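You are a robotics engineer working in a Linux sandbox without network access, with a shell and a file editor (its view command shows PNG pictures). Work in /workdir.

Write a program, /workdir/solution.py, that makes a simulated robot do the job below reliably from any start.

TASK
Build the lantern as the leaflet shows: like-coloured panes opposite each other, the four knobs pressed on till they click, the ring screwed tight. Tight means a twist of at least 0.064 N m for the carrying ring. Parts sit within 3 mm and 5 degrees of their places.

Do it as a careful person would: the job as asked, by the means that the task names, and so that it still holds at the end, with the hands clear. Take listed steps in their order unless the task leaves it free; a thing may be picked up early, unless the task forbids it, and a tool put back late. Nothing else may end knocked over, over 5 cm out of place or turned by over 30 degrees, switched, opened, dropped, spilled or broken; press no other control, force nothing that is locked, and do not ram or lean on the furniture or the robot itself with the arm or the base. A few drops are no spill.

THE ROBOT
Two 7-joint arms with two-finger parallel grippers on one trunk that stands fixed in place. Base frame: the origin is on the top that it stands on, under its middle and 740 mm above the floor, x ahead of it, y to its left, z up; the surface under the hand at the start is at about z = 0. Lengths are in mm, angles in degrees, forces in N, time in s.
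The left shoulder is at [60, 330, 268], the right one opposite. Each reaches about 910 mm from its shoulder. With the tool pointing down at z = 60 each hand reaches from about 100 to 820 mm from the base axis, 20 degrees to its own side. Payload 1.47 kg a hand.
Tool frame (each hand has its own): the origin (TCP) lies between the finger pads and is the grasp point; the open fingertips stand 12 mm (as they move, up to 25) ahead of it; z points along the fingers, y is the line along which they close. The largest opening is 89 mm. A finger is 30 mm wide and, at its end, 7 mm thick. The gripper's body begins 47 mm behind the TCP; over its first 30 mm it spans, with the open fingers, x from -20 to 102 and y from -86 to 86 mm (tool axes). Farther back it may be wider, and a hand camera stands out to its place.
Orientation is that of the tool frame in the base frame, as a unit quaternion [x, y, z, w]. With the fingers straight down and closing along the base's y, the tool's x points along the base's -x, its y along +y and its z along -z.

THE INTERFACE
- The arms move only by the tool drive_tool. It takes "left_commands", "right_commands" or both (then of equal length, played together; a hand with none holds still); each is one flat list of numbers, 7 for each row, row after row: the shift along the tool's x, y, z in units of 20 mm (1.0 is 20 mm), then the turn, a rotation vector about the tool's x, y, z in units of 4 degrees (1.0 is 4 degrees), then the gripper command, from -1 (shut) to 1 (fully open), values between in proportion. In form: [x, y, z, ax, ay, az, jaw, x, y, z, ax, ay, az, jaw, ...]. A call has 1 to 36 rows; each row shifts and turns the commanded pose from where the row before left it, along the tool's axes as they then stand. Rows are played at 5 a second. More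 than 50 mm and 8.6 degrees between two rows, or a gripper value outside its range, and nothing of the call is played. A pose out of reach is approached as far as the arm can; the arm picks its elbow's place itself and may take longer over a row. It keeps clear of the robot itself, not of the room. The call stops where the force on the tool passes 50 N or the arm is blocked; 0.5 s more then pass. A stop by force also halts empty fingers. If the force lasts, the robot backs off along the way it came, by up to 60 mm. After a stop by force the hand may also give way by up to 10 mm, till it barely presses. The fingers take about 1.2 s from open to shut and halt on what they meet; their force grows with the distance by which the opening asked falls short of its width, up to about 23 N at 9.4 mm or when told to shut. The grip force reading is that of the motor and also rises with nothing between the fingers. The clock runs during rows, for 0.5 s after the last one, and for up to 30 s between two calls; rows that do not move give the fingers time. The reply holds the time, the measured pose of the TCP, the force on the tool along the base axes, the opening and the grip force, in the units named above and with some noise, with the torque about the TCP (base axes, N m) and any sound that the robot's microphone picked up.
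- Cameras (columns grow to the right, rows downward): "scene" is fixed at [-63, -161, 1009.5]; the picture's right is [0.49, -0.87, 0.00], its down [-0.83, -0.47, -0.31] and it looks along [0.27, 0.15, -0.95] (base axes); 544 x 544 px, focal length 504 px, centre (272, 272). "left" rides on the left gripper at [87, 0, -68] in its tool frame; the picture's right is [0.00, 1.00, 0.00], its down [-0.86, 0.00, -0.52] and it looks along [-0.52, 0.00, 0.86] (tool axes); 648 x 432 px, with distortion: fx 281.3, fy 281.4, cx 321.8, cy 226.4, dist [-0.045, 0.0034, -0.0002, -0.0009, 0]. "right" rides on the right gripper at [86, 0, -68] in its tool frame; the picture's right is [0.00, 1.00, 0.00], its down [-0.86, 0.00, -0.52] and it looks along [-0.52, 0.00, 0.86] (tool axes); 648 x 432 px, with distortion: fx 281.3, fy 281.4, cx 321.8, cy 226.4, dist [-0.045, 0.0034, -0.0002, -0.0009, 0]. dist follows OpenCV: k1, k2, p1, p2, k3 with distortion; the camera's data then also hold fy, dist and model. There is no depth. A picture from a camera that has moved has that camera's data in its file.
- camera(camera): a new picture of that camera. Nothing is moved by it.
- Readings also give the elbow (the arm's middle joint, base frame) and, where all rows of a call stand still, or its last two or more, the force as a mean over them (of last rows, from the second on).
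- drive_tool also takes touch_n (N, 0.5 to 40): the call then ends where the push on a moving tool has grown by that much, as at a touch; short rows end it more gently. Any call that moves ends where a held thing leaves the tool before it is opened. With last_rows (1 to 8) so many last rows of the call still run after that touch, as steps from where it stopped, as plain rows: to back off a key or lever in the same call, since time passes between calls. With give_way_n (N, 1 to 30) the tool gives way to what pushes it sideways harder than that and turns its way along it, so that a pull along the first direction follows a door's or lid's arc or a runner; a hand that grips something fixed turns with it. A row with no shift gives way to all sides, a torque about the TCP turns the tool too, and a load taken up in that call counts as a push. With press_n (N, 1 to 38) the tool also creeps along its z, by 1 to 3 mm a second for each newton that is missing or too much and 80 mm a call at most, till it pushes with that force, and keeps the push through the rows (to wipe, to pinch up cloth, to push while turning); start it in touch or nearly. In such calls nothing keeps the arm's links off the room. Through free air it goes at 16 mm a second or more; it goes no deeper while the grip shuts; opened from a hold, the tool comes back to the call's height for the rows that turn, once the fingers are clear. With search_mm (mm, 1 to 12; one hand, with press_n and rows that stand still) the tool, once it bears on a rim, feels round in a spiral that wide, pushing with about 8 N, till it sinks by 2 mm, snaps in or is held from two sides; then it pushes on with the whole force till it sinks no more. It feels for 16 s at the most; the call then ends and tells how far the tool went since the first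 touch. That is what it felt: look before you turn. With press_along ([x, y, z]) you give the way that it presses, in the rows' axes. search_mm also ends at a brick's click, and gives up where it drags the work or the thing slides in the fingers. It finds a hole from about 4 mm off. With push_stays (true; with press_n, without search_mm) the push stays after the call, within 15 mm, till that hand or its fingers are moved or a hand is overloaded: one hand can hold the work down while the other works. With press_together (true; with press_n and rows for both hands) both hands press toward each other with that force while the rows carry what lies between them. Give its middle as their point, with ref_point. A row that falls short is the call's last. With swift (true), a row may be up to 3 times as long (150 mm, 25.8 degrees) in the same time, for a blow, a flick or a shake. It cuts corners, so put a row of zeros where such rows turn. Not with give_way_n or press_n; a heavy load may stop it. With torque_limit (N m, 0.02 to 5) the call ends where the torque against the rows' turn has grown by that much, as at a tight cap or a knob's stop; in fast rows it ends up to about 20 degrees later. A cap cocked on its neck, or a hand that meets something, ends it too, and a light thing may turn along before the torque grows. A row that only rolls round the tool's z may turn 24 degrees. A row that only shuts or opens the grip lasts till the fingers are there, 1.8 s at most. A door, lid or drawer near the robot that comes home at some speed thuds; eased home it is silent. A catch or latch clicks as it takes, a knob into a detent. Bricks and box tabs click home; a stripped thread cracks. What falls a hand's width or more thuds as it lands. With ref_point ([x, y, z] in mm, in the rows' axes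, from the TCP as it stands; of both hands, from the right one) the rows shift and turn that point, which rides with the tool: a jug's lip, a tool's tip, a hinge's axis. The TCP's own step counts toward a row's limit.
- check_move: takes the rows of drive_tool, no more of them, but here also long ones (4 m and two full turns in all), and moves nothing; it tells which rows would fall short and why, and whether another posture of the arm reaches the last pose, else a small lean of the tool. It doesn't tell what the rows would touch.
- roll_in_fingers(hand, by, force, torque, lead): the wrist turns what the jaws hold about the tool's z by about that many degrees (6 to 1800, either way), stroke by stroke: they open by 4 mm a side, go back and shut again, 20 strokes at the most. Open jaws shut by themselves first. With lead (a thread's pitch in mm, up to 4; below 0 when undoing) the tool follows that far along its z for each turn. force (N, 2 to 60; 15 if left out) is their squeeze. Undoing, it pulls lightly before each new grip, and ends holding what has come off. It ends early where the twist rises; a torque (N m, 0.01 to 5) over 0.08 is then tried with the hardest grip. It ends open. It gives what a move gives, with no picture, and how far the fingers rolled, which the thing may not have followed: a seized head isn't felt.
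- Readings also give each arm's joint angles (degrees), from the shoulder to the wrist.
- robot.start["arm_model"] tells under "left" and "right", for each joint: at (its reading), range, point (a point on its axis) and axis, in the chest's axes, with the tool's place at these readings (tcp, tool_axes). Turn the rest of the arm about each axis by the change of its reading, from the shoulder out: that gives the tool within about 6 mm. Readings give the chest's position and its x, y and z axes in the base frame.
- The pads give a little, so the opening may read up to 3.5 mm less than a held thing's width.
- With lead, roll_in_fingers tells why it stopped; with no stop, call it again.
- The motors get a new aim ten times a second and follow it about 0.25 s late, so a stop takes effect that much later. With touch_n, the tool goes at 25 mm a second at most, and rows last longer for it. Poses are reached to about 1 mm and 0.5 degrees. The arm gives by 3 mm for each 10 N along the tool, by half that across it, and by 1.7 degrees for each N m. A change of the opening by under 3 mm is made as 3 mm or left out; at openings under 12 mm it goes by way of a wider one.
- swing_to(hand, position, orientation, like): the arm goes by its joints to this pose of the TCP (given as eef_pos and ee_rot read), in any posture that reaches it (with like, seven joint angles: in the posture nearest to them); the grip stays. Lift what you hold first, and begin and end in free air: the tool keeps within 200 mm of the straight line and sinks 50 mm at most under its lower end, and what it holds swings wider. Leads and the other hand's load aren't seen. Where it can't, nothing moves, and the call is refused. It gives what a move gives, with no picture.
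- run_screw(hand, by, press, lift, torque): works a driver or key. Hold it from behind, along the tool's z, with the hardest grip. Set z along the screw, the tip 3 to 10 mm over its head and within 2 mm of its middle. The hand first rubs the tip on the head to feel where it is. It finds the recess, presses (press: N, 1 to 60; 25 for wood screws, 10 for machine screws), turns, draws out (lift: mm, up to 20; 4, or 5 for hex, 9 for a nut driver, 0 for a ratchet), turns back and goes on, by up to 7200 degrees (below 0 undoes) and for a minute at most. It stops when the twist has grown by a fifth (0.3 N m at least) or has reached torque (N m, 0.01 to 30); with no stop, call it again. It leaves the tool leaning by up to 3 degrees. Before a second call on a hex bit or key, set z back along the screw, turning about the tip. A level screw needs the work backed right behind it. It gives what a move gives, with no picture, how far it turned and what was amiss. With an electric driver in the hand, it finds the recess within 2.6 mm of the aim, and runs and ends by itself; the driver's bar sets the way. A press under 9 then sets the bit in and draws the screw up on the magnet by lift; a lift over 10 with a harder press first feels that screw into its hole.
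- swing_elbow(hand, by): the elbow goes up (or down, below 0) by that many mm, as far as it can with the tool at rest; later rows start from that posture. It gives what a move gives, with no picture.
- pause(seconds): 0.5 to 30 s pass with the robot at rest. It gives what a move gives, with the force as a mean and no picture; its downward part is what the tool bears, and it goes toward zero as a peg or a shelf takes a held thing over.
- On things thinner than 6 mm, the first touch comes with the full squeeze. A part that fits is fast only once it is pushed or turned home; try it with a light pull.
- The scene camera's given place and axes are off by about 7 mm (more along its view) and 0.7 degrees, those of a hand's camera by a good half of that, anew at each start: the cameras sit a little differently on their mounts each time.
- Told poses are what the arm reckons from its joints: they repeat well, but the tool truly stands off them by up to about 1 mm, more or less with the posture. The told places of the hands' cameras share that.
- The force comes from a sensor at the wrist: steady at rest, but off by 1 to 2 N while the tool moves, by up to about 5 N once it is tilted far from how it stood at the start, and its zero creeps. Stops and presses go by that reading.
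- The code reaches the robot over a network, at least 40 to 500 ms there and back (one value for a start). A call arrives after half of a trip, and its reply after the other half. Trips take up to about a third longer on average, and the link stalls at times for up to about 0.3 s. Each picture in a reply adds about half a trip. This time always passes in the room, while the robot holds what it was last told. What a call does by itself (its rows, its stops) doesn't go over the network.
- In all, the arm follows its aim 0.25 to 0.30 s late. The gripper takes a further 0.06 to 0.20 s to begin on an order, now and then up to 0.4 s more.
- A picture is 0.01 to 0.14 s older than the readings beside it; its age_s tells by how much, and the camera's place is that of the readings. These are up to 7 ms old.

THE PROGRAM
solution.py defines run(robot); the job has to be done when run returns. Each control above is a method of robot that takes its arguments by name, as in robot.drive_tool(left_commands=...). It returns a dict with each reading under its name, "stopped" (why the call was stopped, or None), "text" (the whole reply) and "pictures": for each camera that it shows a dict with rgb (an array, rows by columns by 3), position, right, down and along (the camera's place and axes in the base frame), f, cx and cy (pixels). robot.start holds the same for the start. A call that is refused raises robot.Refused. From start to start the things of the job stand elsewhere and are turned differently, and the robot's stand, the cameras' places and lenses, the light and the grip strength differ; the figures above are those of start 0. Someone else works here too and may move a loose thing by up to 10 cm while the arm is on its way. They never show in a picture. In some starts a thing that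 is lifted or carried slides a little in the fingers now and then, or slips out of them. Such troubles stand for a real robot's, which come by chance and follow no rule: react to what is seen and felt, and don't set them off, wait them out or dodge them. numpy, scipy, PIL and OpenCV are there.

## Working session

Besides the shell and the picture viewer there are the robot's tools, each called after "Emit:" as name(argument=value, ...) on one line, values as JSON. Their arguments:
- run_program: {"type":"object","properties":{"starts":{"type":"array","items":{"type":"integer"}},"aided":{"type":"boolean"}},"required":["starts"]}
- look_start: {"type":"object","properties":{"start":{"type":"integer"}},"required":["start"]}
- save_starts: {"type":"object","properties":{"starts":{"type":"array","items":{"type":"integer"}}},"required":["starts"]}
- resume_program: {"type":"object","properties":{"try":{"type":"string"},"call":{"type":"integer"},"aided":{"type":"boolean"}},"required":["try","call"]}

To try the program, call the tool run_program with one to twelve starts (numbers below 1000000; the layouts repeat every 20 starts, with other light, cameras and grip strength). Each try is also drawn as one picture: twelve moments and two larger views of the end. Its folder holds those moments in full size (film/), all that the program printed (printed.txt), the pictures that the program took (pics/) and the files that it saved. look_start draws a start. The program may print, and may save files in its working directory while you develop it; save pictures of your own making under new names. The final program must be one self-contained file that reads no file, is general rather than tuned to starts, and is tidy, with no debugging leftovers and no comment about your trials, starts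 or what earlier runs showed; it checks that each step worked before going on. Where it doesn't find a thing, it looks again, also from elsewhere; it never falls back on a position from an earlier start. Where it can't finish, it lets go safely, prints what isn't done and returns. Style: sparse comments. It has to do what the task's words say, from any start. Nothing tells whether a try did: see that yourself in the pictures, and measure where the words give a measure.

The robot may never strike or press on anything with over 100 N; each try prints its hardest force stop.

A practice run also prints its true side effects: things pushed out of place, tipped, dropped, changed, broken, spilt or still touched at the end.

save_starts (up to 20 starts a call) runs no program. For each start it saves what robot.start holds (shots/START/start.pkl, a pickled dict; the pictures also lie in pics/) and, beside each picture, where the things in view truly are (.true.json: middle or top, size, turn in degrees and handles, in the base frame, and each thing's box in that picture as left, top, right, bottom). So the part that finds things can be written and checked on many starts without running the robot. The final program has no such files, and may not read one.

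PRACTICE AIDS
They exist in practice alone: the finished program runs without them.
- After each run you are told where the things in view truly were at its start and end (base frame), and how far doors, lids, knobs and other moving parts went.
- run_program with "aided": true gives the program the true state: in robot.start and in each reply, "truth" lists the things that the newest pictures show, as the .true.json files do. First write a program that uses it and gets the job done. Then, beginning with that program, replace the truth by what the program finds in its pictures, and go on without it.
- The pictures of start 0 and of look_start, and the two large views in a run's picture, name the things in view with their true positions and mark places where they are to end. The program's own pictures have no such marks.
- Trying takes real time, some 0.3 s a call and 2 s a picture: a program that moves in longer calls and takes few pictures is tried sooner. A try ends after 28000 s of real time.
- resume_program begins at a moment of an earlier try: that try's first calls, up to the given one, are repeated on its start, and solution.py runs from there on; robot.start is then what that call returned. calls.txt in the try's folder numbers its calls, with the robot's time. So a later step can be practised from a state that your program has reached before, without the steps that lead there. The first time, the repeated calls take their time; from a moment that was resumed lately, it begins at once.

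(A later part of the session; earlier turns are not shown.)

```bash
cd /workdir; cat dev/rep.py; cat dev/mk.sh; cat dev/final.py; grep -n "^def \|^class \|^    def " src/p6* src/p8*
```

```text
def rep(f,*pairs):
    f='/workdir/src/%s.py'%f;s=open(f).read()
    for a,b in zip(pairs[::2],pairs[1::2]):
        assert s.count(a)==1,(f,s.count(a),a)
        s=s.replace(a,b)
    open(f,'w').write(s)
def between(f,a,b,new):
    f='/workdir/src/%s.py'%f;s=open(f).read();i=s.index(a);j=s.index(b,i) if b else len(s)
    open(f,'w').write(s[:i]+new+s[j:])
#!/bin/bash
# dev/mk.sh [experiment]  -> solution.py with the dev lines
cd /workdir; cat src/p1.py dev/dbg.py $(ls src/p[2-9].py) $1 > solution.py; python3 -m py_compile solution.py
import re,glob,sys,ast
text=''.join(open(f).read().rstrip('\n')+'\n\n\n' for f in sorted(glob.glob('/workdir/src/p[1-9].py'))).rstrip('\n')+'\n'
lines=[l for l in text.split('\n') if not l.rstrip().endswith('#D')]
text='\n'.join(lines)
text=re.sub(r"\.look\('[a-z_]*'( \+ [a-z.]*)?\)",".look()",text).replace("def look(self, tag=''):","def look(self):")
text=re.sub(r'\n{4,}','\n\n\n',text)
out=sys.argv[1] if len(sys.argv)>1 else '/workdir/final.py'
open(out,'w').write(text)
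tree=ast.parse(text)
# unused names
names=[n.id for n in ast.walk(tree) if isinstance(n,ast.Name) and isinstance(n.ctx,ast.Load)]+[n.attr for n in ast.walk(tree) if isinstance(n,ast.Attribute) and isinstance(n.ctx,ast.Load)]
S=set(names)
for n in ast.walk(tree):
    if isinstance(n,(ast.FunctionDef,ast.ClassDef)) and n.name not in S and not n.name.startswith('__') and n.name!='run': print('unused def',n.name)
    if isinstance(n,ast.alias) and (n.asname or n.name) not in S: print('unused import',n.name)
    if isinstance(n,ast.Attribute) and isinstance(n.ctx,ast.Store) and n.attr not in S: print('unused attr',n.attr,n.lineno)
    if isinstance(n,ast.FunctionDef):
        L={m.id for m in ast.walk(n) if isinstance(m,ast.Name) and isinstance(m.ctx,ast.Load)}
        for m in ast.walk(n):
            if isinstance(m,ast.Name) and isinstance(m.ctx,ast.Store) and m.id not in L and m.id!='_': print('unused var',n.name,m.id,m.lineno)
        for a in n.args.args:
            if a.arg not in L and a.arg!='self': print('unused arg',n.name,a.arg,n.lineno)
for n in tree.body:
    if isinstance(n,ast.Assign):
        for m in ast.walk(n):
            if isinstance(m,ast.Name) and isinstance(m.ctx,ast.Store) and m.id not in S: print('unused global',m.id)
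import builtins
stored={n.id for n in ast.walk(tree) if isinstance(n,ast.Name) and isinstance(n.ctx,ast.Store)}|{n.name for n in ast.walk(tree) if isinstance(n,(ast.FunctionDef,ast.ClassDef,ast.ExceptHandler))}|{n.arg for n in ast.walk(tree) if isinstance(n,ast.arg)}|{n.asname or n.name for n in ast.walk(tree) if isinstance(n,ast.alias)}
for n in ast.walk(tree):
    if isinstance(n,ast.Name) and n.id not in stored and not hasattr(builtins,n.id): print('undefined',n.id,n.lineno)
L=text.split('\n');print(len(L),'lines; >120:',sum(len(l)>120 for l in L),'>130:',sum(len(l)>130 for l in L),'>140:',sum(len(l)>140 for l in L), 'comments',sum(l.strip().startswith('#') for l in L))
src/p6.py:13:def upright_grasps(part):
src/p6.py:28:def grasp_from_above(part, place, offset, depth, skew, lean, cant, slack, cost):
src/p6.py:38:def fitting_grasps(part):
src/p6.py:51:def variations():
src/p6.py:60:def grasps_clash(a, b):
src/p6.py:67:def crosswise_grasps(kind):
src/p6.py:91:def long_grasps(part):
src/p6.py:101:def any_grasps(part):
src/p6.py:122:def cloud_of(opening, kind=None, held=None):
src/p6.py:130:def room_along(poses, cloud, boxes, least=-np.inf):
src/p6.py:139:def follow(scene, hand, joints, poses):
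src/p6.py:150:def plan_route(scene, hand, goal, opening, back, load=(), without=(), kind=None, least=0.8):
src/p6.py:184:def easiest(routes, batch=6, shunned=()):
src/p6.py:186:    def fresh(route):
src/p6.py:198:def pick_routes(scene, hands, part, grasps, least=0.8):
src/p6.py:210:def pushes(scene, part):
src/p6.py:215:    def possible(way):
src/p6.py:221:    def freedom(way):
src/p6.py:233:def push_routes(scene, hands, part, least):
src/p6.py:256:def drags(scene, pane):
src/p6.py:274:def drag_routes(scene, hands, pane):
src/p6.py:299:def seat_routes(scene, hand, kind, held, seat, without=()):
src/p6.py:305:def press_routes(scene, hands, knob):
src/p6.py:318:def vantages(scene, hands, place, distance):
src/p6.py:330:def offer_routes(scene, giver, taker, grasp, site):
src/p6.py:336:    def cost(pose):
src/p6.py:353:def rest_routes(scene, later, takers, hand, opening):
src/p8.py:8:class Scout(Crew):
src/p8.py:11:    def __init__(self, robot):
src/p8.py:15:    def survey(self):
src/p8.py:42:    def calibrate(self, hand):
src/p8.py:57:    def search(self, part):
src/p8.py:78:    def trace(self, views, part, place):
src/p8.py:85:    def inspect(self, part):
src/p8.py:99:    def sight(self, view, part, pose):
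src/p8.py:118:    def sight_load(self, hand, view):
src/p8.py:147:    def sight_lantern(self, hand, view):
src/p8.py:170:    def confirm(self, hand, part):
src/p8.py:193:class Porter(Scout):
src/p8.py:196:    def __init__(self, robot):
src/p8.py:201:    def least(self):
src/p8.py:205:    def routes_to(self, part, grasps, batch=6, keep=None):
src/p8.py:209:    def reach(self, route, part):
src/p8.py:233:    def grab(self, part, routes, bound_for):
src/p8.py:261:    def pick(self, part, routes, bound_for=None):
src/p8.py:270:    def pick_anyhow(self, part):
src/p8.py:280:    def push(self, part):
src/p8.py:304:    def drag(self, pane):
src/p8.py:324:    def lay_down(self, hand, takers):
src/p8.py:336:    def hand_over(self, giver, seat):
src/p8.py:361:    def separate(self, hand):
src/p8.py:367:    def put_back(self, hand):
```

```bash
cd /workdir; sed -n 1,50p src/p6.py; sed -n 100,209p src/p6.py; sed -n 295,379p src/p6.py; sed -n 193,335p src/p8.py
```

```text
# ---------------------------------------------------------------- grasps

Grasp = namedtuple('Grasp', 'tool held width opening cost dig', defaults=[0])

# A standing part: how far down its axis the fingertips go, its width there and the opening to come with.
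UPRIGHT = {PLINTH: (38.8, 41, 54), BURNER: (16, 42, 56), POST: (75, 14, 32), PANE: (56, 3, 22), ROOF: (42, 24, 44),
           KNOB: (7.5, 16, 28), RING: (23, 6, 26)}
# A lying part: the place on its axis to hold it by, its offset in the fingers and how far they reach past it.
# The first hold leaves the part's foot free, so that it can be fitted.
LYING = {BURNER: [(25, 0, 9)], KNOB: [(13, -7, 5.8)], RING: [(30, 0, 4.2), (6, 10, 5.5)]}


def upright_grasps(part):
    tip, width, opening = UPRIGHT[part.kind]
    grasps = []
    for lean in (0, 14, -14) if part.kind is ROOF else (0,):
        held = turn(x=180) @ shift(z=-fingertip(width)) @ turn(y=lean) @ shift(z=-tip)
        if part.kind is PLINTH:
            # The jaws seat best on the boss midway between the multiples of 30 degrees.
            ways = [(part.pose, held @ turn(z=yaw)) for yaw in range(15, 360, 30)]
        else:
            ways = [(part.pose @ turn(z=yaw), held) for yaw in range(0, 360, part.kind.period)]
        dig = min(4, 1 + 2 * part.misses) * (part.kind is PLINTH)
        grasps += [Grasp(pose @ inverse(held), held, width, opening, abs(lean) / 3, dig) for pose, held in ways]
    return grasps


def grasp_from_above(part, place, offset, depth, skew, lean, cant, slack, cost):
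    frame = flat(*moved(part.pose, (0, 0, place)), heading(part.pose[:3, 2]) + 180 + skew)
    frame = frame @ turn(y=lean) @ turn(x=cant) @ DOWN @ shift(-offset)
    x, y, z = moved(inverse(frame) @ part.pose, part.kind.points).T
    y = y[(np.abs(x) < 16) & (z < depth + 3)]
    width = np.ptp(y)
    tool = frame @ shift(0, y.min() + width / 2, depth - fingertip(width))
    return Grasp(tool, inverse(tool) @ part.pose, width, width + slack, cost)


def fitting_grasps(part):
    """Grasps in which the part can go straight to its seat, the best first."""
    if part.upright or part.kind not in SMALL:
        yield from upright_grasps(part)
    elif part.kind is BURNER:
        for cost, (lean, cant) in enumerate(product((-30, -15, -42, 0), (0, -12, 12))):
            yield grasp_from_above(part, *LYING[BURNER][0], 0, lean, cant, 14, cost)
    elif not part.leaning and abs(tilt(part.pose) - part.kind.lying[0]) < 10:
        for slack in (11, 6):
            yield grasp_from_above(part, *LYING[part.kind][0], 0, 0, 0, slack, 11 - slack)


@lru_cache(None)

def any_grasps(part):
    """Grasps that will do for laying the part down elsewhere or for handing it over, the best first."""
    if part.kind in LONG:
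        yield from long_grasps(part)
        return
    if part.upright:
        yield from upright_grasps(part)
    for cost, skew, lean, cant, offset, less, slack in variations():
        for place, shifted, depth in LYING[part.kind]:
            by_socket = part.kind is RING and shifted
            aside = offset / 3 + shifted * np.cos(np.radians(skew)) if by_socket else offset
            grasp = grasp_from_above(part, place, aside, depth - less, skew, lean, cant, slack, cost)
            if grasp.width < 26 if by_socket else not (part.kind is RING and part.leaning and abs(skew) != 90):
                yield grasp


# ---------------------------------------------------------------- routes

Route = namedtuple('Route', 'hand top near goal joints cost grasp', defaults=[None])


def cloud_of(opening, kind=None, held=None):
    """The gripper's points in the tool frame, with those of its load."""
    points, room = gripper_cloud(round(opening))
    if kind is None:
        return points, room
    return np.vstack([points, moved(held, kind.cloud)]), np.r_[room, np.zeros(len(kind.cloud))]


def room_along(poses, cloud, boxes, least=-np.inf):
    room = 40
    for pose in poses:
        room = clearance(moved(pose, cloud[0]), cloud[1], boxes, room, least)
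        if room < least:
            break
    return room


def follow(scene, hand, joints, poses):
    """The posture in which the arm ends when it follows the poses from a posture, or None."""
    path = [joints]
    for pose in poses:
        reached = hand.arm.solve(pose, path[-1], 12)
        if not len(reached) or np.abs(reached[0] - path[-1]).max() > 40:
            return None
        path.append(reached[0])
    return path[-1] if scene.arm_room(hand, path[1:]) >= 0 else None


def plan_route(scene, hand, goal, opening, back, load=(), without=(), kind=None, least=0.8):
    """The way down from flying height to a pose by way of a pose near it, or None.

    load is (kind, pose in the tool frame); it is kept clear from the near pose up. kind is what the fingers come
    around: a small part may be, and a long one must be, approached along the tool's axis.
    """
    boxes = scene.obstacles(without, hand)
    bare, loaded = cloud_of(opening), cloud_of(opening, *load)
    room = room_along([goal], bare, boxes)
    postures = hand.postures(goal) if room >= least else []
    axis, aloft = -goal[:3, 2], min(3, 2 * least + 1.4)
    inward = UP + 0.5 * turn(z=heading(np.array([340, 0]) - goal[:2, 3]))[:3, 0]
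    fallen = [box for part in without if kind in LONG and part.state == 'loose' for box in part.boxes()]
    ways = [(UP, UP)] + [(axis, UP), (axis, axis)] * bool(kind in SMALL and 0.5 < axis[2] < 0.99) + [(UP, inward)]
    if kind in LONG:
        asides = (0, 0.3, -0.3) + (0.7, -0.7) * bool(fallen)
        postures = [joints for joints in postures if joints[5] > -20 or axis[2] > 0.99 or hand.may_flip]
        ways = ways * bool(axis[2] > 0.99 or fallen) + list(product([axis + aside * goal[:3, 0] for aside in asides], (UP, inward)))
    for first, second in ways if postures else ():
        near = shift(*first * back) @ goal
        rise = max(10, scene.height() + 40 - moved(near, loaded[0])[:, 2].min())
        top = shift(*second * rise / second[2]) @ near
        if (room_along(along(goal, near, 12), bare, boxes, least) < least or room_along(along(goal, near, 6), bare, fallen) < 1
                or room_along(along(near, top, 25), loaded, boxes, aloft) < aloft or room_along([top], loaded, boxes) < 12
                or first is not UP and room_along(along(goal, near, 12)[1:], loaded, boxes) < -2 * (kind in LONG)):
            continue
        for posture in postures[:3]:
            joints = follow(scene, hand, posture, through([goal, near, top], 60))
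            if joints is not None and not hand.bars(goal, joints):
                cost = hand.arm.strain(posture)[0] + hand.effort(joints) + 2 * max(0, 2 - room)
                return Route(hand, top, near, goal, joints, cost)
    return None


def easiest(routes, batch=6, shunned=()):
    """The routes that exist, sorted by their cost a few at a time; those like a shunned one come last."""
    def fresh(route):
        failures = sum(alike(route.goal, other.goal) for other in shunned)
        if failures:
            stale.append(route._replace(cost=route.cost + 10 * failures))
        return not failures

    stale, routes = [], filter(fresh, filter(None, routes))
    while some := list(islice(routes, batch)):
        yield from sorted(some, key=lambda route: route.cost + sum(route.hand is other.hand for other in shunned) / 2)
    yield from sorted(stale, key=lambda route: route.cost)


def pick_routes(scene, hands, part, grasps, least=0.8):
    boxes = scene.obstacles([part])
    backs = {POST: [64], PANE: [55, 110], ROOF: [55]}.get(part.kind, [50])[:1 + (part.state == 'loose')]
    for grasp in grasps:
        if all(room_along([grasp.tool], cloud_of(opening), boxes, least) >= least for opening in (grasp.width, grasp.opening)):
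            for hand in hands:
                load = () if part.kind is PLINTH or part.state == 'offered' else (part.kind, grasp.held)
                routes = (plan_route(scene, hand, grasp.tool, grasp.opening, back, load, [part], part.kind, least) for back in backs)
                for route in islice(filter(None, routes), 1):
                    yield route._replace(cost=route.cost + grasp.cost, grasp=grasp)


        POST: Fit(16, 48, 7, 5, 32, [(0, 0), (-1.8, 0), (1.8, 0), (0, 1.8), (0, -1.8)]),
        ROOF: Fit(14, 110, 6, 7, 44), KNOB: Fit(10, 34, 3.5, 5, 28), RING: Fit(10, 34, 2.2, 5, 48)}


def seat_routes(scene, hand, kind, held, seat, without=()):
    for yaw in range(0, 360, kind.period if kind in (POST, PANE, ROOF) else 15):
        goal = seat @ turn(z=yaw) @ inverse(held)
        yield plan_route(scene, hand, goal, FITS[kind].release, FITS[kind].hover, (kind, held), without)


def press_routes(scene, hands, knob):
    """Routes that bring shut fingers onto a knob's tip: their side if the tool is level already, else their end."""
    tip = moved(knob.pose, UP * 26)
    ways = [(hand, hand.aim, (-15, 0, fingertip(0) - 12)) for hand in hands if hand.aim[2, 0] > 0.98]
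    # Under a push the arm gives way outward; the finger's width is laid that way.
    ways += [(hand, turn(z=heading(tip - hand.base) + yaw) @ DOWN, (0, 3.5, fingertip(0)))
             for yaw in (0, 180, 30, 210, -30, 150, 90, 270) for hand in sorted(hands, key=lambda hand: length(tip - hand.base))]
    for hand, tool, contact in ways:
        goal = shift(*(tip - moved(tool, contact))) @ tool
        route = plan_route(scene, hand, goal, 0, 16, without=[knob])
        yield route and route._replace(grasp=Grasp(goal, inverse(goal) @ knob.pose, 0, 0, 0))


def vantages(scene, hands, place, distance):
    """Routes to poses from which a camera looks at a place."""
    for farther, lean in ((0, 8), (30, 20), (70, 31), (130, 8), (130, 20), (200, 14), (200, 31)):
        for yaw, hand in product(range(0, 360, 45), hands):
            tool = flat(*place, yaw) @ turn(y=lean) @ DOWN
            tool = tool @ shift(*-moved(CAMERA, (0, 0, distance + farther)))
            eye = moved(tool, CAMERA[:3, 3])
            if not any(box.hides(eye, place + UP * 8 - eye, 0, 0.85) for box in scene.things()):
                route = plan_route(scene, hand, tool, 89, 0, least=10)
                yield route and route._replace(cost=route.cost + farther / 10)


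def offer_routes(scene, giver, taker, grasp, site):
    """Routes on which a hand holds its load out, beside the site, for a grasp that is given in the load's frame."""
    kind, own = giver.part.kind, inverse(giver.held)
    level = np.eye(4)
    level[:3, :3] = Rotation.align_vectors((0, -giver.side, 0), own[:3, 2] - grasp.tool[:3, 2])[0].as_matrix()

    def cost(pose):
        axes, (x, y, z) = pose[:3, :3] @ (own + grasp.tool)[:3, 2], moved(pose, kind.middle)
        return 3 * axes[2] - axes[0] + z / 100 + abs(y) / 200 - min(160, length((x, y) - site[:2, 3])) / 50

    poses = [flat(x, y, z, yaw) @ turn(y=spin) @ level @ shift(*-kind.middle)
             for x, y, z, yaw, spin in product((320, 420), (-140, 0, 140), (230, 310), (0, -25, 25), range(0, 360, 30))]
    for pose in sorted(poses, key=cost)[:150]:
        route = plan_route(scene, giver, pose @ own, giver.opening, 70, (kind, giver.held), kind=kind, least=10)
        joints = route and follow(scene, giver, route.joints, through([route.top, route.near, route.goal], 60))
        if joints is not None:
            there, later = copy(giver), copy(scene)
            there.pose, there.joints, there.part = route.goal, joints, Part(kind, pose, state='offered')
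            later.hands, later.parts = [there, taker], scene.parts + [there.part]
            for other in pick_routes(later, [taker], there.part, [grasp._replace(tool=pose @ grasp.tool)], 2):
                yield route._replace(cost=route.cost + other.cost + cost(pose), grasp=grasp)


def rest_routes(scene, later, takers, hand, opening):
    """Routes that lay a hand's load down where each of the takers could later pick it up for fitting."""
    kind, pose = hand.part.kind, hand.part.pose
    slope, height = (0, kind.half[2]) if hand.part.upright else kind.lying
    places = grid(span(170, 510, 20), span(-420, 420, 20), [25])
    free = np.min([box.distance(places) for box in scene.things() + later.things()], 0)
    costs = np.minimum(free, 110) / -40 + length(places - hand.pose[:3, 3]) / 400 + np.abs(places[:, 1]) / 300
    costs += [1.5 * (scene.level(place) == 0) + 99 * (abs(scene.from_edge(place)) < 32) for place in places]
    points, room = cloud_of(opening, kind, hand.held)
    costs += 99 * (free < 42)
    while costs.min() < 50:
        place = places[np.argmin(costs)]
        costs[length(places - place) < 35] = 99
        for direction in range(0, 360, 45):
            laid = Part(kind, kind.pose((*place[:2], scene.level(place) + height), direction, slope))
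            if not all(any(pick_routes(later, [taker], laid, islice(fitting_grasps(laid), 4), 1.1)) for taker in takers):
                continue
            for share in (1, 0.6, 0):
                change = turn(z=direction) @ turn(y=share * (slope - tilt(pose))) @ turn(z=-heading(pose[:3, 2]))
                tool = change @ pose @ inverse(hand.held)
                tool[:3, 3] += laid.middle - moved(tool @ hand.held, kind.middle)
                tool = raised(tool, scene.level(place) + 1 - (moved(tool, points)[:, 2] - room).min())
                if moved(tool @ hand.held, kind.points)[:, 2].min() < scene.level(place) + 7:
                    route = plan_route(scene, hand, tool, opening, 45, (kind, hand.held))
                    yield route and route._replace(cost=route.cost + 5 * (1 - share))


class Porter(Scout):
    """Takes parts up and puts them down."""

    def __init__(self, robot):
        super().__init__(robot)
        self.site, self.failures = None, 0

    @property
    def least(self):
        """The room that the fingers keep; it shrinks as attempts fail."""
        return max(-4.0, 0.8 - 0.5 * max(0, self.failures - 1))

    def routes_to(self, part, grasps, batch=6, keep=None):
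        hands = [hand for hand in self.hands if hand.part is None]
        return easiest(filter(keep, pick_routes(self.scene, hands, part, grasps, self.least)), batch, self.shunned)

    def reach(self, route, part):
        """Brings the open fingers from the route's near pose around a part."""
        hand, goal = route.hand, part.pose @ inverse(route.grasp.held)
        if part.state != 'offered':
            goal[2, 3] = route.goal[2, 3]
        near = shift(*(route.near - route.goal)[:3, 3]) @ goal
        room = room_along(along(goal, near, 12), cloud_of(route.grasp.opening), self.scene.obstacles([part]))
        if room < min(-1.2, self.least - 0.3):
            raise Failed(f'the {part.kind.name} needs another grasp')
        self.move(hand, near)
        hand.way_out.insert(0, near)
        self.move(hand, between(near, goal, 0.35), step=15)
        lag = (hand.aim - hand.pose)[:3, 3]
        fix = shift(*0.8 * lag * (length(lag) > 1.2))
        if length(lag) > 1.2:
            self.move(hand, fix @ hand.aim)
        hand.go(fix @ goal @ shift(z=route.grasp.dig), step=4, touch_n=5)
        if apart(hand.pose, goal) > (3 if hand.stopped else 4) + route.grasp.dig:
            part.inspected = False
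            raise Failed(f'the fingers meet something on the way to the {part.kind.name}')
        if hand.stopped:
            hand.go(between(hand.aim, near, 0.02))
        return goal

    def grab(self, part, routes, bound_for):
        """Shuts a hand on a part, where it is seen just before."""
        part.misses += 1
        route = self.approach(routes)
        hand, grasp = route.hand, route.grasp
        part.pose = grasp.tool @ grasp.held
        if part.kind not in LONG or part.kind is POST and bound_for:
            view = hand.look('grab_' + part.kind.name)
            pose = self.sight(view, part, part.pose)
            if pose is None and part.kind is not POST:
                part.lose(part.pose)
                raise Failed(f'the {part.kind.name} is no longer where it was')
            part.pose = part.pose if pose is None else pose
            tlog(view, part)  #D
        goal = self.reach(route, part)
        hand.grip(0)
        hand.drive(hand.still(1))
        if not max(1.5, grasp.width - 5 if bound_for or part.kind in LONG else 4) < hand.opening < grasp.width + 4:
            part.inspected = False
            if hand.opening < 1.5 and part.kind not in SMALL and part.state != 'offered':
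                part.lose(part.pose)
            hand.grip(grasp.opening)
            raise Failed(f'the fingers missed the {part.kind.name}')
        hand.part, hand.bound_for, part.state = part, bound_for, 'held'
        hand.held = inverse(hand.pose) @ goal @ grasp.held
        hand.held[1, 3] = grasp.held[1, 3]
        return hand

    def pick(self, part, routes, bound_for=None):
        hand = self.grab(part, routes, bound_for)
        self.move(hand, between(hand.aim, hand.way_out[0], 0.4), step=5)
        self.move(hand, hand.way_out[0], step=15, wait=1)
        hand.way_out.pop(0)
        part.misses = 0
        if bound_for and part.kind in (KNOB, RING):
            self.sight_load(hand, hand.look('held_' + part.kind.name))

    def pick_anyhow(self, part):
        """Picks a part up so that it can be laid down elsewhere or handed over; False if no hand can take it."""
        if not any(self.routes_to(part, any_grasps(part), 1)):
            return False
        if not part.inspected:
            self.inspect(part)
        if part.state == 'loose':
            self.pick(part, self.routes_to(part, any_grasps(part), 4))
        return True

    def push(self, part):
        """Pushes a part into the open with the shut fingers; False if there is no way to."""
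        if part.kind is PANE and self.failures % 4 < 3 and self.drag(part):
            return True
        routes, part.misses = easiest(push_routes(self.scene, self.hands, part, self.least), 2, self.shunned), 0
        first = list(islice(routes, 1))
        if not first:
            return False
        route = self.approach(chain(first, routes))
        hand, way = route.hand, (route.grasp.tool - route.goal)[:3, 3]
        log('  push', part.kind.name, part.middle, way)  #D
        hand.way_out.insert(0, route.near)
        part.lose(part.pose)
        self.move(hand, between(route.near, route.goal, 0.35), step=15)
        hand.go(route.goal, step=3, touch_n=3)
        if apart(hand.pose, route.goal) > 3:
            raise Failed(f'the fingers meet something on the way to the {part.kind.name}')
        start = raised(hand.aim, 0.8 * bool(hand.stopped))
        hand.go(start)
        hand.go(shift(*way) @ start, step=3, touch_n=7)
        part.pose = shift(*(hand.pose - start)[:2, 3]) @ part.pose
        self.move(hand, start, step=15)
        return True

    def drag(self, pane):
        """Drags a lying pane into the open under the fingertips; False if there is no way to."""
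        routes, pane.misses = easiest(drag_routes(self.scene, self.hands, pane), 3, self.shunned), 0
        first = list(islice(routes, 1))
        if not first:
            return False
        route = self.approach(chain(first, routes))
        hand, tools = route.hand, route.grasp.tool
        log('  drag', pane.middle, *map(ps, tools))  #D
        hand.way_out.insert(0, route.near)
        pane.lose(pane.pose)
        hand.go(raised(tools[0], -12), step=3, touch_n=3)
        if not hand.stopped:
            raise Failed('the pane is no longer where it was')
        hand.way_out = [raised(tools[-1], 40), raised(tools[-1], (route.top - tools[0])[2, 3])]
        rows = [row for a, b in zip(tools, tools[1:]) for row in hand.rows(a, b, 4, 4)]
        hand.drive(hand.still(3) + rows, press_n=5, press_along=(-UP @ hand.pose[:3, :3]).tolist())
        pane.pose, hand.aim = tools[-1] @ inverse(tools[0]) @ pane.pose, hand.pose
        return True

    def lay_down(self, hand, takers):
        """Lays a small part on a free place where the takers, or else any hand, can pick it up for fitting."""
        part, opening = hand.part, hand.opening + 14
        later = self.scene.later(part.kind, self.site)
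        routes = (easiest(rest_routes(self.scene, later, hands, hand, opening), 3, self.shunned) for hands in (takers, [hand]))
        route = self.approach(chain.from_iterable(routes))
        hand.way_out.insert(0, route.near)
        self.move(hand, raised(route.goal, 22), step=15)
        hand.go(raised(route.goal, -2), step=2.5, touch_n=3)
        part.inspected, part.leaning, part.handy = False, False, True
        self.let_go(hand, opening, 'loose')
```

```bash
cd /workdir; grep -n "def seek_on_roof" -A32 src/p4.py; grep -n "heard" src/*.py; grep -n "def find_aloft" -A30 src/p5.py; tail -40 runs/032_start182/log.txt | cut -c1-220
```

```text
239:def seek_on_roof(views, kind, roof, knobs):
240-    """Where a knob or the ring rests on the roof, and how well its contour agrees with the pictures' edges there."""
241-    rng, (points, normals), fields = np.random.default_rng(len(views)), skin(kind), {}
242-    for view in views:
243-        light = np.log(view.image[..., 1] + 4)
244-        slope = cv2.Sobel(light, -1, 1, 0) + 1j * cv2.Sobel(light, -1, 0, 1)
245-        lines = ramp(np.abs(slope), 0.05, 0.4) * np.exp(2j * np.angle(slope)) * ~view.hidden(view.fingers(), 1)
246-        fields[view] = np.dstack([lines.real, lines.imag]).astype(np.float32)
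247-    side = span(-100, 100, 1)
248-    places = grid(side, side, [0])
249-    radii = length(places)
250-    heights = np.select([radii < 12, radii < 34], [54, 5 + np.sqrt((34 ** 2 - radii ** 2).clip(0))], 3)
251-    for knob in knobs:
252-        heights[length((moved(roof, places) - knob.middle)[:, :2]) < 6.5] = 28
253-    heights = heights.reshape(len(side), -1) + roof[2, 3]
254-
255-    def scores(middles, turns, size):
256-        offsets, outward = points @ turns.transpose(0, 2, 1), normals @ turns.transpose(0, 2, 1)
257-        cells = np.round(moved(inverse(roof), middles[:, None] + offsets) + 100).astype(int).clip(0, 200)
258-        middles[:, 2] = (heights[cells[..., 0], cells[..., 1]] - offsets[..., 2]).max(1)
259-        total = -9.0 * (np.abs(moved(inverse(roof), middles)[:, :2]).max(1) > 56)
260-        for view, field in fields.items():
261-            rays, facing = ((middles - view.origin) @ view.axes)[:, None], outward @ view.axes
262-            grazing = (1 - 4 * np.abs((facing * rays).sum(2)) / length(rays)).clip(0)
263-            across = facing - rays * facing[..., 2:] / rays[..., 2:]
264-            angles = 2 * np.arctan2(across[..., 1], across[..., 0])
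265-            seen = view.sample(cv2.GaussianBlur(field, (0, 0), 0.4 * size), view.project(middles[:, None] + offsets))
266-            total += (grazing * (seen[..., 0] * np.cos(angles) + seen[..., 1] * np.sin(angles))).sum(1) / (grazing.sum(1) + 3)
267-        return total / len(fields)
268-
269-    middles = moved(roof, rng.uniform(-56, 56, (20000, 3)))
270-    score, pose = evolve(scores, middles, Rotation.random(len(middles), rng).as_matrix(), rng, (0.4, 0.4, 0.4, 2, 2, 2))
271-    return pose @ shift(*-kind.middle), score
src/p2.py:83:        self.way_out, self.barred, self.known_postures, self.heard = [], [], {}, ''
src/p2.py:99:        self.heard += ' '.join(line for line in reply.get('text', '').splitlines() if line.startswith('heard'))
src/p9.py:232:        hand.heard = ''
src/p9.py:239:        seat.part, seat.fast, seat.turned = part, 'snap' in hand.heard and part.kind is KNOB, 0
src/p9.py:263:        before, hand.heard = hand.pose[2, 3], ''
src/p9.py:265:            if not hand.heard:
src/p9.py:267:        if 'snap' not in hand.heard or 'pop' in hand.heard:
229:    def find_aloft(self, views, kind):
230-        """The pose of a part that has come to rest on top of what is built so far, or None."""
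231-        plate = (self.of(ROOF, 'fitted') + self.of(PLINTH))[0]
232-        if kind is ROOF:
233-            return self.find_plate(views, ROOF, plate.pose[2, 3] + 140)
234-        if plate.kind is ROOF:
235-            pose, score = seek_on_roof(views, kind, plate.pose, self.of(KNOB, 'fitted'))
236-            log('  on the roof', ps(pose), moved(pose, kind.middle), score)  #D
237-            return pose if score > 0.46 else None
238-        places = moved(plate.pose, grid(span(-56, 56, 2), span(-56, 56, 2), [38 + kind.half[2]]))
239-        maps = {view: self.evidence(view, [plate])['copper'] for view in views}
240-        strength = sum(view.sample(cv2.GaussianBlur(values, (0, 0), 9), view.project(places)) for view, values in maps.items())
241-        place = places[np.argmax(strength)]
242-        found = self.identify([Patch(view, kind, place, maps[view], 33) for view in views], place, plate.pose[2, 3] + 38)
243-        return found and found.pose
244-
245-    def traces(self, view, part):
246-        """Maps of the brass and the glass that a picture may show of a post or a pane, from 0 to 1."""
247-        maps, colour = self.evidence(view, [part]), 'copper' if part.red else 'green'
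248-        plates = [plate for plate in self.standing() if plate.kind in (PLINTH, ROOF)]
249-        tops = [block(plate.pose, 54, 0, 1) if plate.kind is ROOF else block(plate.pose, 54, 37, 38) for plate in plates]
250-        on_top = view.hidden(tops, 0) & ~view.hidden(self.things(plates + [part])[len(self.furniture()):] + view.fingers(), 2)
251-        ridges = ramp(np.abs(cv2.Laplacian(np.log(view.image[..., 1] + 4), -1, ksize=3)), 0.05, 0.3)
252-        brass = np.where(on_top, 2 * ramp(cv2.GaussianBlur(ridges, (0, 0), 2), 0.2, 0.6) - 1, maps['brass'])
253-        coloured = [box for other in self.standing([part]) for box in other.boxes()
254-                    if other.kind is PANE and other.red == part.red or other.kind is BURNER and part.red]
255-        glass = np.where(view.map(colour) * ~view.hidden(coloured + self.backdrop() + self.bases + view.fingers(), 2.5) > 0,
256-                         view.map(colour), maps[colour])
257-        glass = cv2.morphologyEx(glass, cv2.MORPH_CLOSE, np.ones((5, 5), np.uint8))
258-        return np.interp(np.dstack([brass, glass]), (-1, 0, 1), (0, 0.15, 1)).astype(np.float32)
259-
STEP fetch ring @2579
 route right cost 0.7 (176.8 -15.7 117.5 | yaw -0.0 tilt 172.0 dir -0) [ 74. -30.   0. 139.  -8.  68.  77.]
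  2645.7 r [177.1 -16.  118.1] e [ 0.3 -0.3  0.6] F [0.4 0.  0.1] Tz 0.01 op 88.8 
  pic 240_view
 route right cost 1.1 (189.3 -20.9 117.5 | yaw 135.0 tilt 172.0 dir 135) [ 63. -30.  -0. 140.   8.  68. -75.]
  2648.2 r [176.8 -15.5 263.6] e [ 0.   0.2 -0.4] F [0.4 0.1 0.2] Tz 0.0 op 88.8 
  2652.2 r [189.3 -20.5 264.4] e [0.  0.4 0.4] F [-0.4 -0.1  0.8] Tz 0.0 op 88.8 {'swing': [63.0, -30.0, -0.0, 140.0, 8.0, 68.0, -75.0]}
  2654.6 r [189.6 -20.8 117.7] e [0.3 0.1 0.2] F [-0.3 -0.2  0.9] Tz -0.01 op 88.8 
  pic 241_view
  ident ring [183.3 -16.1  36.1] 95.9 tilt 0.0 dir 0) lean False 414/426 fill 0.84 con 1.47
  loose ring at [183.3 -16.1  36.1] tilt 0 dir 0 TRUE d [-0.7 -0.1  0.1] tilt 0 yaw 85.0
STEP fetch ring @2579
 route left cost 2.8 (183.3 -16.1 59.7 | yaw -95.9 tilt 180.0 dir -6) [ 70. -22.   0. 127.  -0.  75. -26.]
  2659.6 r [189.1 -21.4 264.5] e [-0.2 -0.5  0.5] F [-0.3  0.2  1.1] Tz -0.01 op 88.8 
  2662.4 r [ 249.8 -540.3  400.5] e [-0.2 -0.3  0.5] F [0.2 0.1 0.6] Tz 0.0 op 88.8 {'swing': [-17.0, -38.0, -19.0, 120.0, -12.0, 97.0, -153.0]}
  2666.0 l [182.4 -16.4 297.1] e [-0.9 -0.3 -0.6] F [-0.9 -0.1  0.2] Tz 0.05 op 88.8 {'swing': [70.0, -22.0, 0.0, 127.0, -0.0, 75.0, -26.0]}
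  2668.2 l [182.9 -16.2 297.2] e [-0.4 -0.1 -0.5] F [-0.8 -0.1  0.3] Tz 0.05 op 26.9 
  2670.7 l [183.3 -16.  109.3] e [-0.   0.1 -0.4] F [-0.8  0.2  0.1] Tz 0.05 op 26.9 
  pic 242_grab_ring
  sight ring (183.6 -14.6 12.0 | yaw -92.6 tilt 0.0 dir 0) fill 0.93 con 1.75
  loose ring at [183.6 -14.6  36.1] tilt 0 dir 0 TRUE d [-0.4  1.4  0.1] tilt 0 yaw 85.0
  2672.6 l [183.9 -14.6 109.4] e [ 0.3 -0.  -0.3] F [-1.2 -0.1  0.6] Tz 0.05 op 26.9 
  2673.9 l [183.6 -14.6  91.7] e [-0.  -0.  -0.5] F [-0.8  0.   0.4] Tz 0.05 op 26.9 
  2676.6 l [183.8 -15.4  60.4] e [ 0.2 -0.8  0.7] F [-0.8 -0.2  0.5] Tz 0.06 op 26.9 {'touch_n': 5}
  2678.4 l [183.8 -15.4  60.4] e [ 0.2 -0.8  0.7] F [-0.8  0.   0.5] Tz 0.06 op 6.0 
  2679.5 l [183.8 -15.4  60.4] e [ 0.2 -0.8  0.7] F [-0.9  0.   0.5] Tz 0.06 op 6.0 
  2681.2 l [183.3 -14.7  79.7] e [-0.3 -0.1  0. ] F [-0.8  0.  -0.4] Tz 0.04 op 6.0 
  2682.7 l [183.8 -15.  110.4] e [ 0.2 -0.4  0.7] F [-0.8  0.1  0. ] Tz 0.05 op 6.0 
  pic 243_held_ring
  load ring [0.3 0.3 0.1] [-0.  2. -0.] q 0.88
  held ring at [183.4 -15.5  86. ] tilt 2 dir -93 TRUE d [-0.6  0.5 -0. ] tilt 0 yaw 87.0
 route left cost 0.3 (210.3 -18.8 61.5 | yaw -92.4 tilt 178.2 dir -93) [ 66. -21.  -0. 126.   1.  73. -26.]
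  2685.5 l [210.6 -18.4 106.4] e [ 0.3  0.4 -0.1] F [-1.2 -0.2 -0.1] Tz 0.06 op 6.0 
  2686.8 l [210.5 -18.3  83.3] e [ 0.2  0.5 -0.2] F [-0.9 -0.2  0.1] Tz 0.06 op 6.0 
  2690.0 l [210.5 -18.4  60.4] e [0.2 0.4 0.9] F [-1.   0.1  0.9] Tz 0.06 op 6.0 {'touch_n': 3} stopped in row 10 (left hand): touch
  2691.5 l [210.5 -18.3  60.3] e [ 0.   0.1 -0.1] F [-1.   0.1  0.3] Tz 0.06 op 20.7 
  2693.2 l [210.7 -18.6  85.4] e [0.3 0.  0. ] F [-0.9 -0.2  0.2] Tz 0.05 op 20.7 
  2694.4 l [210.5 -18.4 106.6] e [0.2 0.4 0.1] F [-0.9  0.   0.2] Tz 0.06 op 20.7 
  2696.4 l [211.  -18.6 298.9] e [0.7 0.2 0.4] F [-1.2 -0.8  0. ] Tz 0.05 op 20.7 
  2700.1 l [249.4 540.  400.2] e [-0.6  0.   0.2] F [-0.9  0.   0.3] Tz 0.05 op 20.7 {'swing': [-17.0, -38.0, -19.0, 120.0, -12.0, 97.0, -153.0]}
```

```bash
cd /workdir; cat dev/e_recover3.py; grep -n "STEP\|FAILED\|DROP\|drop" runs/032_start182/log.txt | tail -32 | cut -c1-200
```

```text
class Trial(Job):
    def drop(self, hand):
        log('DROP', hand.part.kind.name, ps(hand.pose @ hand.held))
        self.left[hand.part.kind] -= 1
        hand.grip(hand.opening + 7)
        hand.grip(0)

    def wants(self, part, chance):
        return self.left.get(part.kind, 0) > 0 and self.rng.random() < chance

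    def lower(self, hand, goal, fit):
        kind = hand.part.kind
        if self.wants(hand.part, 1.1):
            way = turn(z=self.rng.uniform(0, 360))[:3, 0]
            if kind is KNOB:
                inward = moved(self.plinth.pose, np.zeros(3)) - (hand.aim @ hand.held)[:3, 3]
                way = turn(z=heading(inward) + self.rng.choice([-25, 25]))[:3, 0]
            far, down = {BURNER: (36, 30), ROOF: (10, 72), KNOB: (16, 6), RING: (24, 0)}[kind]
            hand.go(shift(*way * far) @ hand.aim, touch_n=4)
            hand.go(raised(hand.aim, -down), touch_n=4, step=5)
            self.drop(hand)
        Job.lower(self, hand, goal, fit)

    def next_step(self):
        self.count = self.count + 1 if self.progress() == self.seen[0] and self.left == self.seen[1] else 0
        self.seen = self.progress(), dict(self.left)
        if self.count > 22:
            raise Failed('experiment cut')
        return Job.next_step(self)

def run(robot):
    job = Trial(robot)
    job.rng = np.random.default_rng(int(abs(robot.start['pictures']['scene']['position'][0]) * 1000))
    odd = job.rng.integers(2)
    job.left, job.count, job.seen = {BURNER: 1, ROOF: 1, KNOB: 2, RING: 1}, 0, (0, 0)
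    log('LEFT', odd)
    try:
        job.build()
    except Failed as error:
        print(f'Not done: {job.undone()} ({error}).')
    job.finish()
1478:STEP click knob @1849
1489:STEP fetch knob @1849
1517:STEP put_down right @1849
1525:STEP fetch knob @1849
1535:STEP fetch knob @1849
1554:STEP mount knob @1849
1573:STEP click knob @1849
1583:STEP fetch ring @1849
1610:STEP put_down right @1849
1618:STEP fetch ring @1849
1647:STEP put_down right @1849
1655:STEP fetch ring @1849
1684:STEP put_down right @1849
1692:STEP fetch ring @1849
1720:STEP put_down left @2338
1728:STEP fetch ring @2349
1753:STEP put_down left @2387
1761:STEP fetch ring @2398
1789:STEP put_down right @2413
1797:STEP fetch ring @2413
1822:STEP put_down right @2413
1830:STEP fetch ring @2413
1858:STEP put_down left @2538
1862:FAILED the ring slipped 
1863:STEP search ring @2544
1877:STEP fetch ring @2559
1891:STEP fetch ring @2579
1910:STEP mount ring @2579
1913:FAILED the ring slipped 
1914:STEP search ring @2579
1932:STEP fetch ring @2579
1943:STEP fetch ring @2579
```

```bash
cd /workdir; sed -n 1583,1800p runs/032_start182/log.txt | grep -v "^  *[0-9.]* [lr] \[" | cut -c1-170 | head -90; grep -n "def later" -A22 src/p5.py
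```

```text
STEP fetch ring @1849
 route right cost 3.8 (283.3 -33.2 127.5 | yaw 135.0 tilt 160.0 dir 135) [  42.  -20.   -1.  133.   21.   70. -101.]
  pic 206_view
 route right cost 5.6 (257.5 -33.2 127.5 | yaw 45.0 tilt 160.0 dir 45) [ 59. -39.  -1. 151.  -7.  49.  17.]
  pic 207_view
  ident ring [271.1 -20.6  18.3] .8 tilt 99.0 dir -0) lean False 755/768 fill 0.98 con 1.59
  loose ring at [271.1 -20.6  18.3] tilt 99 dir -0 TRUE d [ 0.1 -0.6  0.3] tilt 99 yaw 88.0
 route right cost 0.7 (243.3 -20.5 40.6 | yaw -0.2 tilt 180.0 dir 180) [ 59. -23.  -0. 131.   0.  72.  60.]
  pic 208_grab_ring
  sight ring (246.6 -19.8 22.1 | yaw 89.6 tilt 99.0 dir -0) fill 0.97 con 1.68
  loose ring at [270.4 -20.   18.3] tilt 99 dir -0 TRUE d [-0.6 -0.   0.3] tilt 99 yaw 88.0
STEP put_down right @1849
 route right cost 0.4 (222.1 -20.0 42.3 | yaw 0.2 tilt 180.0 dir 0) [ 62. -25.   0. 133.   0.  72.  62.]
STEP fetch ring @1849
 route right cost 4.6 (236.9 -32.9 126.1 | yaw 45.0 tilt 160.0 dir 45) [ 64. -42.  -1. 152.  -9.  51.  22.]
  pic 209_view
 route right cost 15.0 (206.0 -20.0 219.4 | yaw 180.0 tilt 172.0 dir 180) [  61.  -23.   -0.  133.    7.   74. -122.]
  pic 210_view
  ident ring [251.1 -20.7  18.3] .4 tilt 99.0 dir -1) lean False 737/760 fill 0.96 con 1.49
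  loose ring at [251.1 -20.7  18.3] tilt 99 dir -1 TRUE d [0.1 0.3 0.3] tilt 99 yaw 88.0
 route right cost 0.1 (223.2 -20.5 40.6 | yaw 179.4 tilt 180.0 dir -1) [  62.  -25.    0.  133.    0.   72. -117.]
  pic 211_grab_ring
  sight ring (227.9 -20.1 22.1 | yaw 89.6 tilt 99.0 dir -0) fill 0.96 con 1.60
  loose ring at [251.6 -20.3  18.3] tilt 99 dir -0 TRUE d [0.6 0.7 0.3] tilt 99 yaw 88.0
STEP put_down right @1849
 route right cost 0.4 (202.4 -20.1 41.8 | yaw 179.8 tilt 179.6 dir 34) [  65.  -27.    0.  134.   -0.   72. -114.]
STEP fetch ring @1849
 route right cost 0.4 (235.5 -24.5 99.8 | yaw 135.0 tilt 172.0 dir 135) [ 56. -26.  -0. 136.   8.  68. -83.]
  pic 212_view
 route right cost 1.5 (225.2 -24.5 99.8 | yaw 45.0 tilt 172.0 dir 45) [ 63. -32.   0. 142.  -3.  62.  19.]
  pic 213_view
  ident ring [229.4 -20.1  18.3] 0.3 tilt 99.0 dir 0) lean False 709/744 fill 0.94 con 1.60
  loose ring at [229.4 -20.1  18.3] tilt 99 dir 0 TRUE d [ 0.4 -0.1  0.3] tilt 99 yaw 89.0
 route right cost 0.5 (201.6 -20.3 40.6 | yaw 0.3 tilt 180.0 dir -180) [ 65. -27.   0. 134.   0.  73.  65.]
  pic 214_grab_ring
  sight ring (205.1 -19.7 22.1 | yaw 89.5 tilt 99.0 dir -1) fill 0.96 con 1.70
  loose ring at [228.9 -19.9  18.3] tilt 99 dir -1 TRUE d [-0.1  0.1  0.3] tilt 99 yaw 89.0
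STEP put_down right @1849
 route right cost 0.4 (181.7 -20.0 42.9 | yaw 0.1 tilt 180.0 dir 1) [ 69. -28.   0. 135.   0.  73.  68.]
STEP fetch ring @1849
 route right cost 0.7 (204.3 -24.6 99.8 | yaw 45.0 tilt 172.0 dir 45) [ 66. -34.   0. 143.  -3.  63.  23.]
  pic 215_view
 route right cost 1.5 (214.6 -24.6 99.8 | yaw 135.0 tilt 172.0 dir 135) [ 59. -28.  -0. 138.   8.  68. -80.]
  pic 216_view
  ident ring [210.1 -20.   18.3] 0.6 tilt 99.0 dir 1) lean False 720/754 fill 0.95 con 1.61
  loose ring at [210.1 -20.   18.3] tilt 99 dir 1 TRUE d [ 0.1 -0.   0.3] tilt 99 yaw 89.0
 route left cost 2.4 (182.3 -20.3 40.6 | yaw -179.4 tilt 180.0 dir 1) [  71.  -21.   -0.  129.   -0.   72. -109.]
  pic 217_grab_ring
  sight ring (187.0 -19.9 22.1 | yaw 90.3 tilt 99.0 dir 0) fill 0.97 con 1.68
  loose ring at [210.7 -19.8  18.3] tilt 99 dir 0 TRUE d [0.7 0.2 0.3] tilt 99 yaw 89.0
STEP put_down left @2338
 route left cost 0.3 (183.1 -20.0 42.5 | yaw 179.8 tilt 180.0 dir -0) [  71.  -21.   -0.  129.   -0.   72. -110.]
STEP fetch ring @2349
 route left cost 1.7 (215.6 -26.5 99.9 | yaw 135.0 tilt 172.0 dir 135) [  75.  -11.   -9.  121.    1.   77. -159.]
  pic 218_view
 route left cost 5.4 (197.5 -34.2 126.0 | yaw 45.0 tilt 160.0 dir 45) [ 79.  -8.   0. 119. -17.  81. 129.]
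  pic 219_view
  ident ring [210.1 -21.2  18.3] 1.4 tilt 99.0 dir 1) lean False 712/748 fill 0.94 con 1.62
  loose ring at [210.1 -21.2  18.3] tilt 99 dir 1 TRUE d [ 0.1 -0.2  0.3] tilt 99 yaw 90.0
 route left cost 0.6 (182.3 -21.8 40.6 | yaw 1.4 tilt 180.0 dir -179) [ 71. -20.  -0. 129.  -0.  72.  72.]
  pic 220_grab_ring
  sight ring (185.8 -21.5 22.1 | yaw 90.8 tilt 99.0 dir 1) fill 0.94 con 1.69
  loose ring at [209.6 -21.2  18.3] tilt 99 dir 1 TRUE d [-0.4 -0.2  0.3] tilt 99 yaw 90.0
STEP put_down left @2387
 route left cost 0.3 (181.1 -20.0 41.5 | yaw 0.2 tilt 179.7 dir 26) [ 71. -21.   0. 129.  -0.  72.  71.]
STEP fetch ring @2398
 route left cost 3.6 (196.5 -33.5 126.4 | yaw 45.0 tilt 160.0 dir 45) [ 79.  -9.   0. 120. -17.  81. 129.]
  pic 221_view
 route right cost 2.3 (214.6 -25.7 100.2 | yaw 135.0 tilt 172.0 dir 135) [ 59. -28.  -0. 138.   8.  68. -80.]
  pic 222_view
  ident ring [210.1 -20.4  18.3] 1.2 tilt 99.0 dir 1) lean False 728/755 fill 0.96 con 1.62
  loose ring at [210.1 -20.4  18.3] tilt 99 dir 1 TRUE d [ 0.1 -0.4  0.3] tilt 99 yaw 90.0
 route right cost 0.4 (182.3 -21.0 40.6 | yaw -178.8 tilt 180.0 dir 1) [  68.  -29.   -0.  135.    0.   73. -113.]
  pic 223_grab_ring
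  sight ring (187.2 -20.5 22.1 | yaw 90.8 tilt 99.0 dir 1) fill 0.98 con 1.63
  loose ring at [210.9 -20.2  18.3] tilt 99 dir 1 TRUE d [ 0.9 -0.2  0.3] tilt 99 yaw 90.0
STEP put_down right @2413
 route right cost 0.4 (183.0 -20.1 41.9 | yaw -179.7 tilt 179.8 dir 45) [  68.  -28.    0.  135.   -0.   73. -112.]
STEP fetch ring @2413
 route right cost 3.5 (223.2 -32.1 125.9 | yaw 135.0 tilt 160.0 dir 135) [ 50. -29.  -1. 140.  21.  69. -94.]
155:    def later(self, kind, site):
156-        """The scene as it will be when a small part's turn has come, with a wide berth round the other arm."""
157-        later = copy(self)
158-        later.berth = 122, 0
159-        if kind is BURNER:
160-            later.parts = self.standing(self.of(PLINTH)) + [Part(PLINTH, site)]
161-        else:
162-            later.parts = self.of(KNOB, 'loose') + self.of(RING, 'loose') + [Part(LANTERN, site)]
163-        return later
164-
165-    def height(self):
166-        return max([140] + [moved(part.pose, part.kind.points)[:, 2].max() for part in self.standing()])
167-
168-    def from_edge(self, place):
169-        """How far a place lies outside the tray's edge; below 0 on the tray."""
170-        x, y, _ = np.abs(moved(inverse(self.tray), place))
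171-        return max(x - 120, y - 360)
172-
173-    def level(self, place):
174-        return FELT if self.from_edge(place) < 0 else 0
175-
176-    def stock_racks(self):
177-        for kind, places in ((POST, POST_HOLES), (PANE, PANE_SLOTS), (ROOF, [ROOF_REST])):
```

```bash
cd /workdir; cat dev/case.py; ls runs/032_start182 | head -3; ls runs/032_start182/*.pkl | tail -3
```

```text
exec(open('/workdir/dev/lib.py').read())
SCENE=[None]
def JOB(run,n):
    v=RV(run,n);k=int(run.split('start')[1])
    class RB:
        start=pickle.load(open('/workdir/shots/%d/start.pkl'%(k%20),'rb'))
        class Refused(Exception): pass
    J=Job(RB);S=SC(v);J.scene.tray,J.scene.leaflet,J.scene.parts=S.tray,S.leaflet,S.parts
    J.plinth=S.of(PLINTH)[0];J.site=J.plinth.pose;J.surveyed=True;J.v=v
    return J
001_fingers.pkl
002_fingers.pkl
003_fingers.pkl
runs/032_start182/241_view.pkl
runs/032_start182/242_grab_ring.pkl
runs/032_start182/243_held_ring.pkl
```

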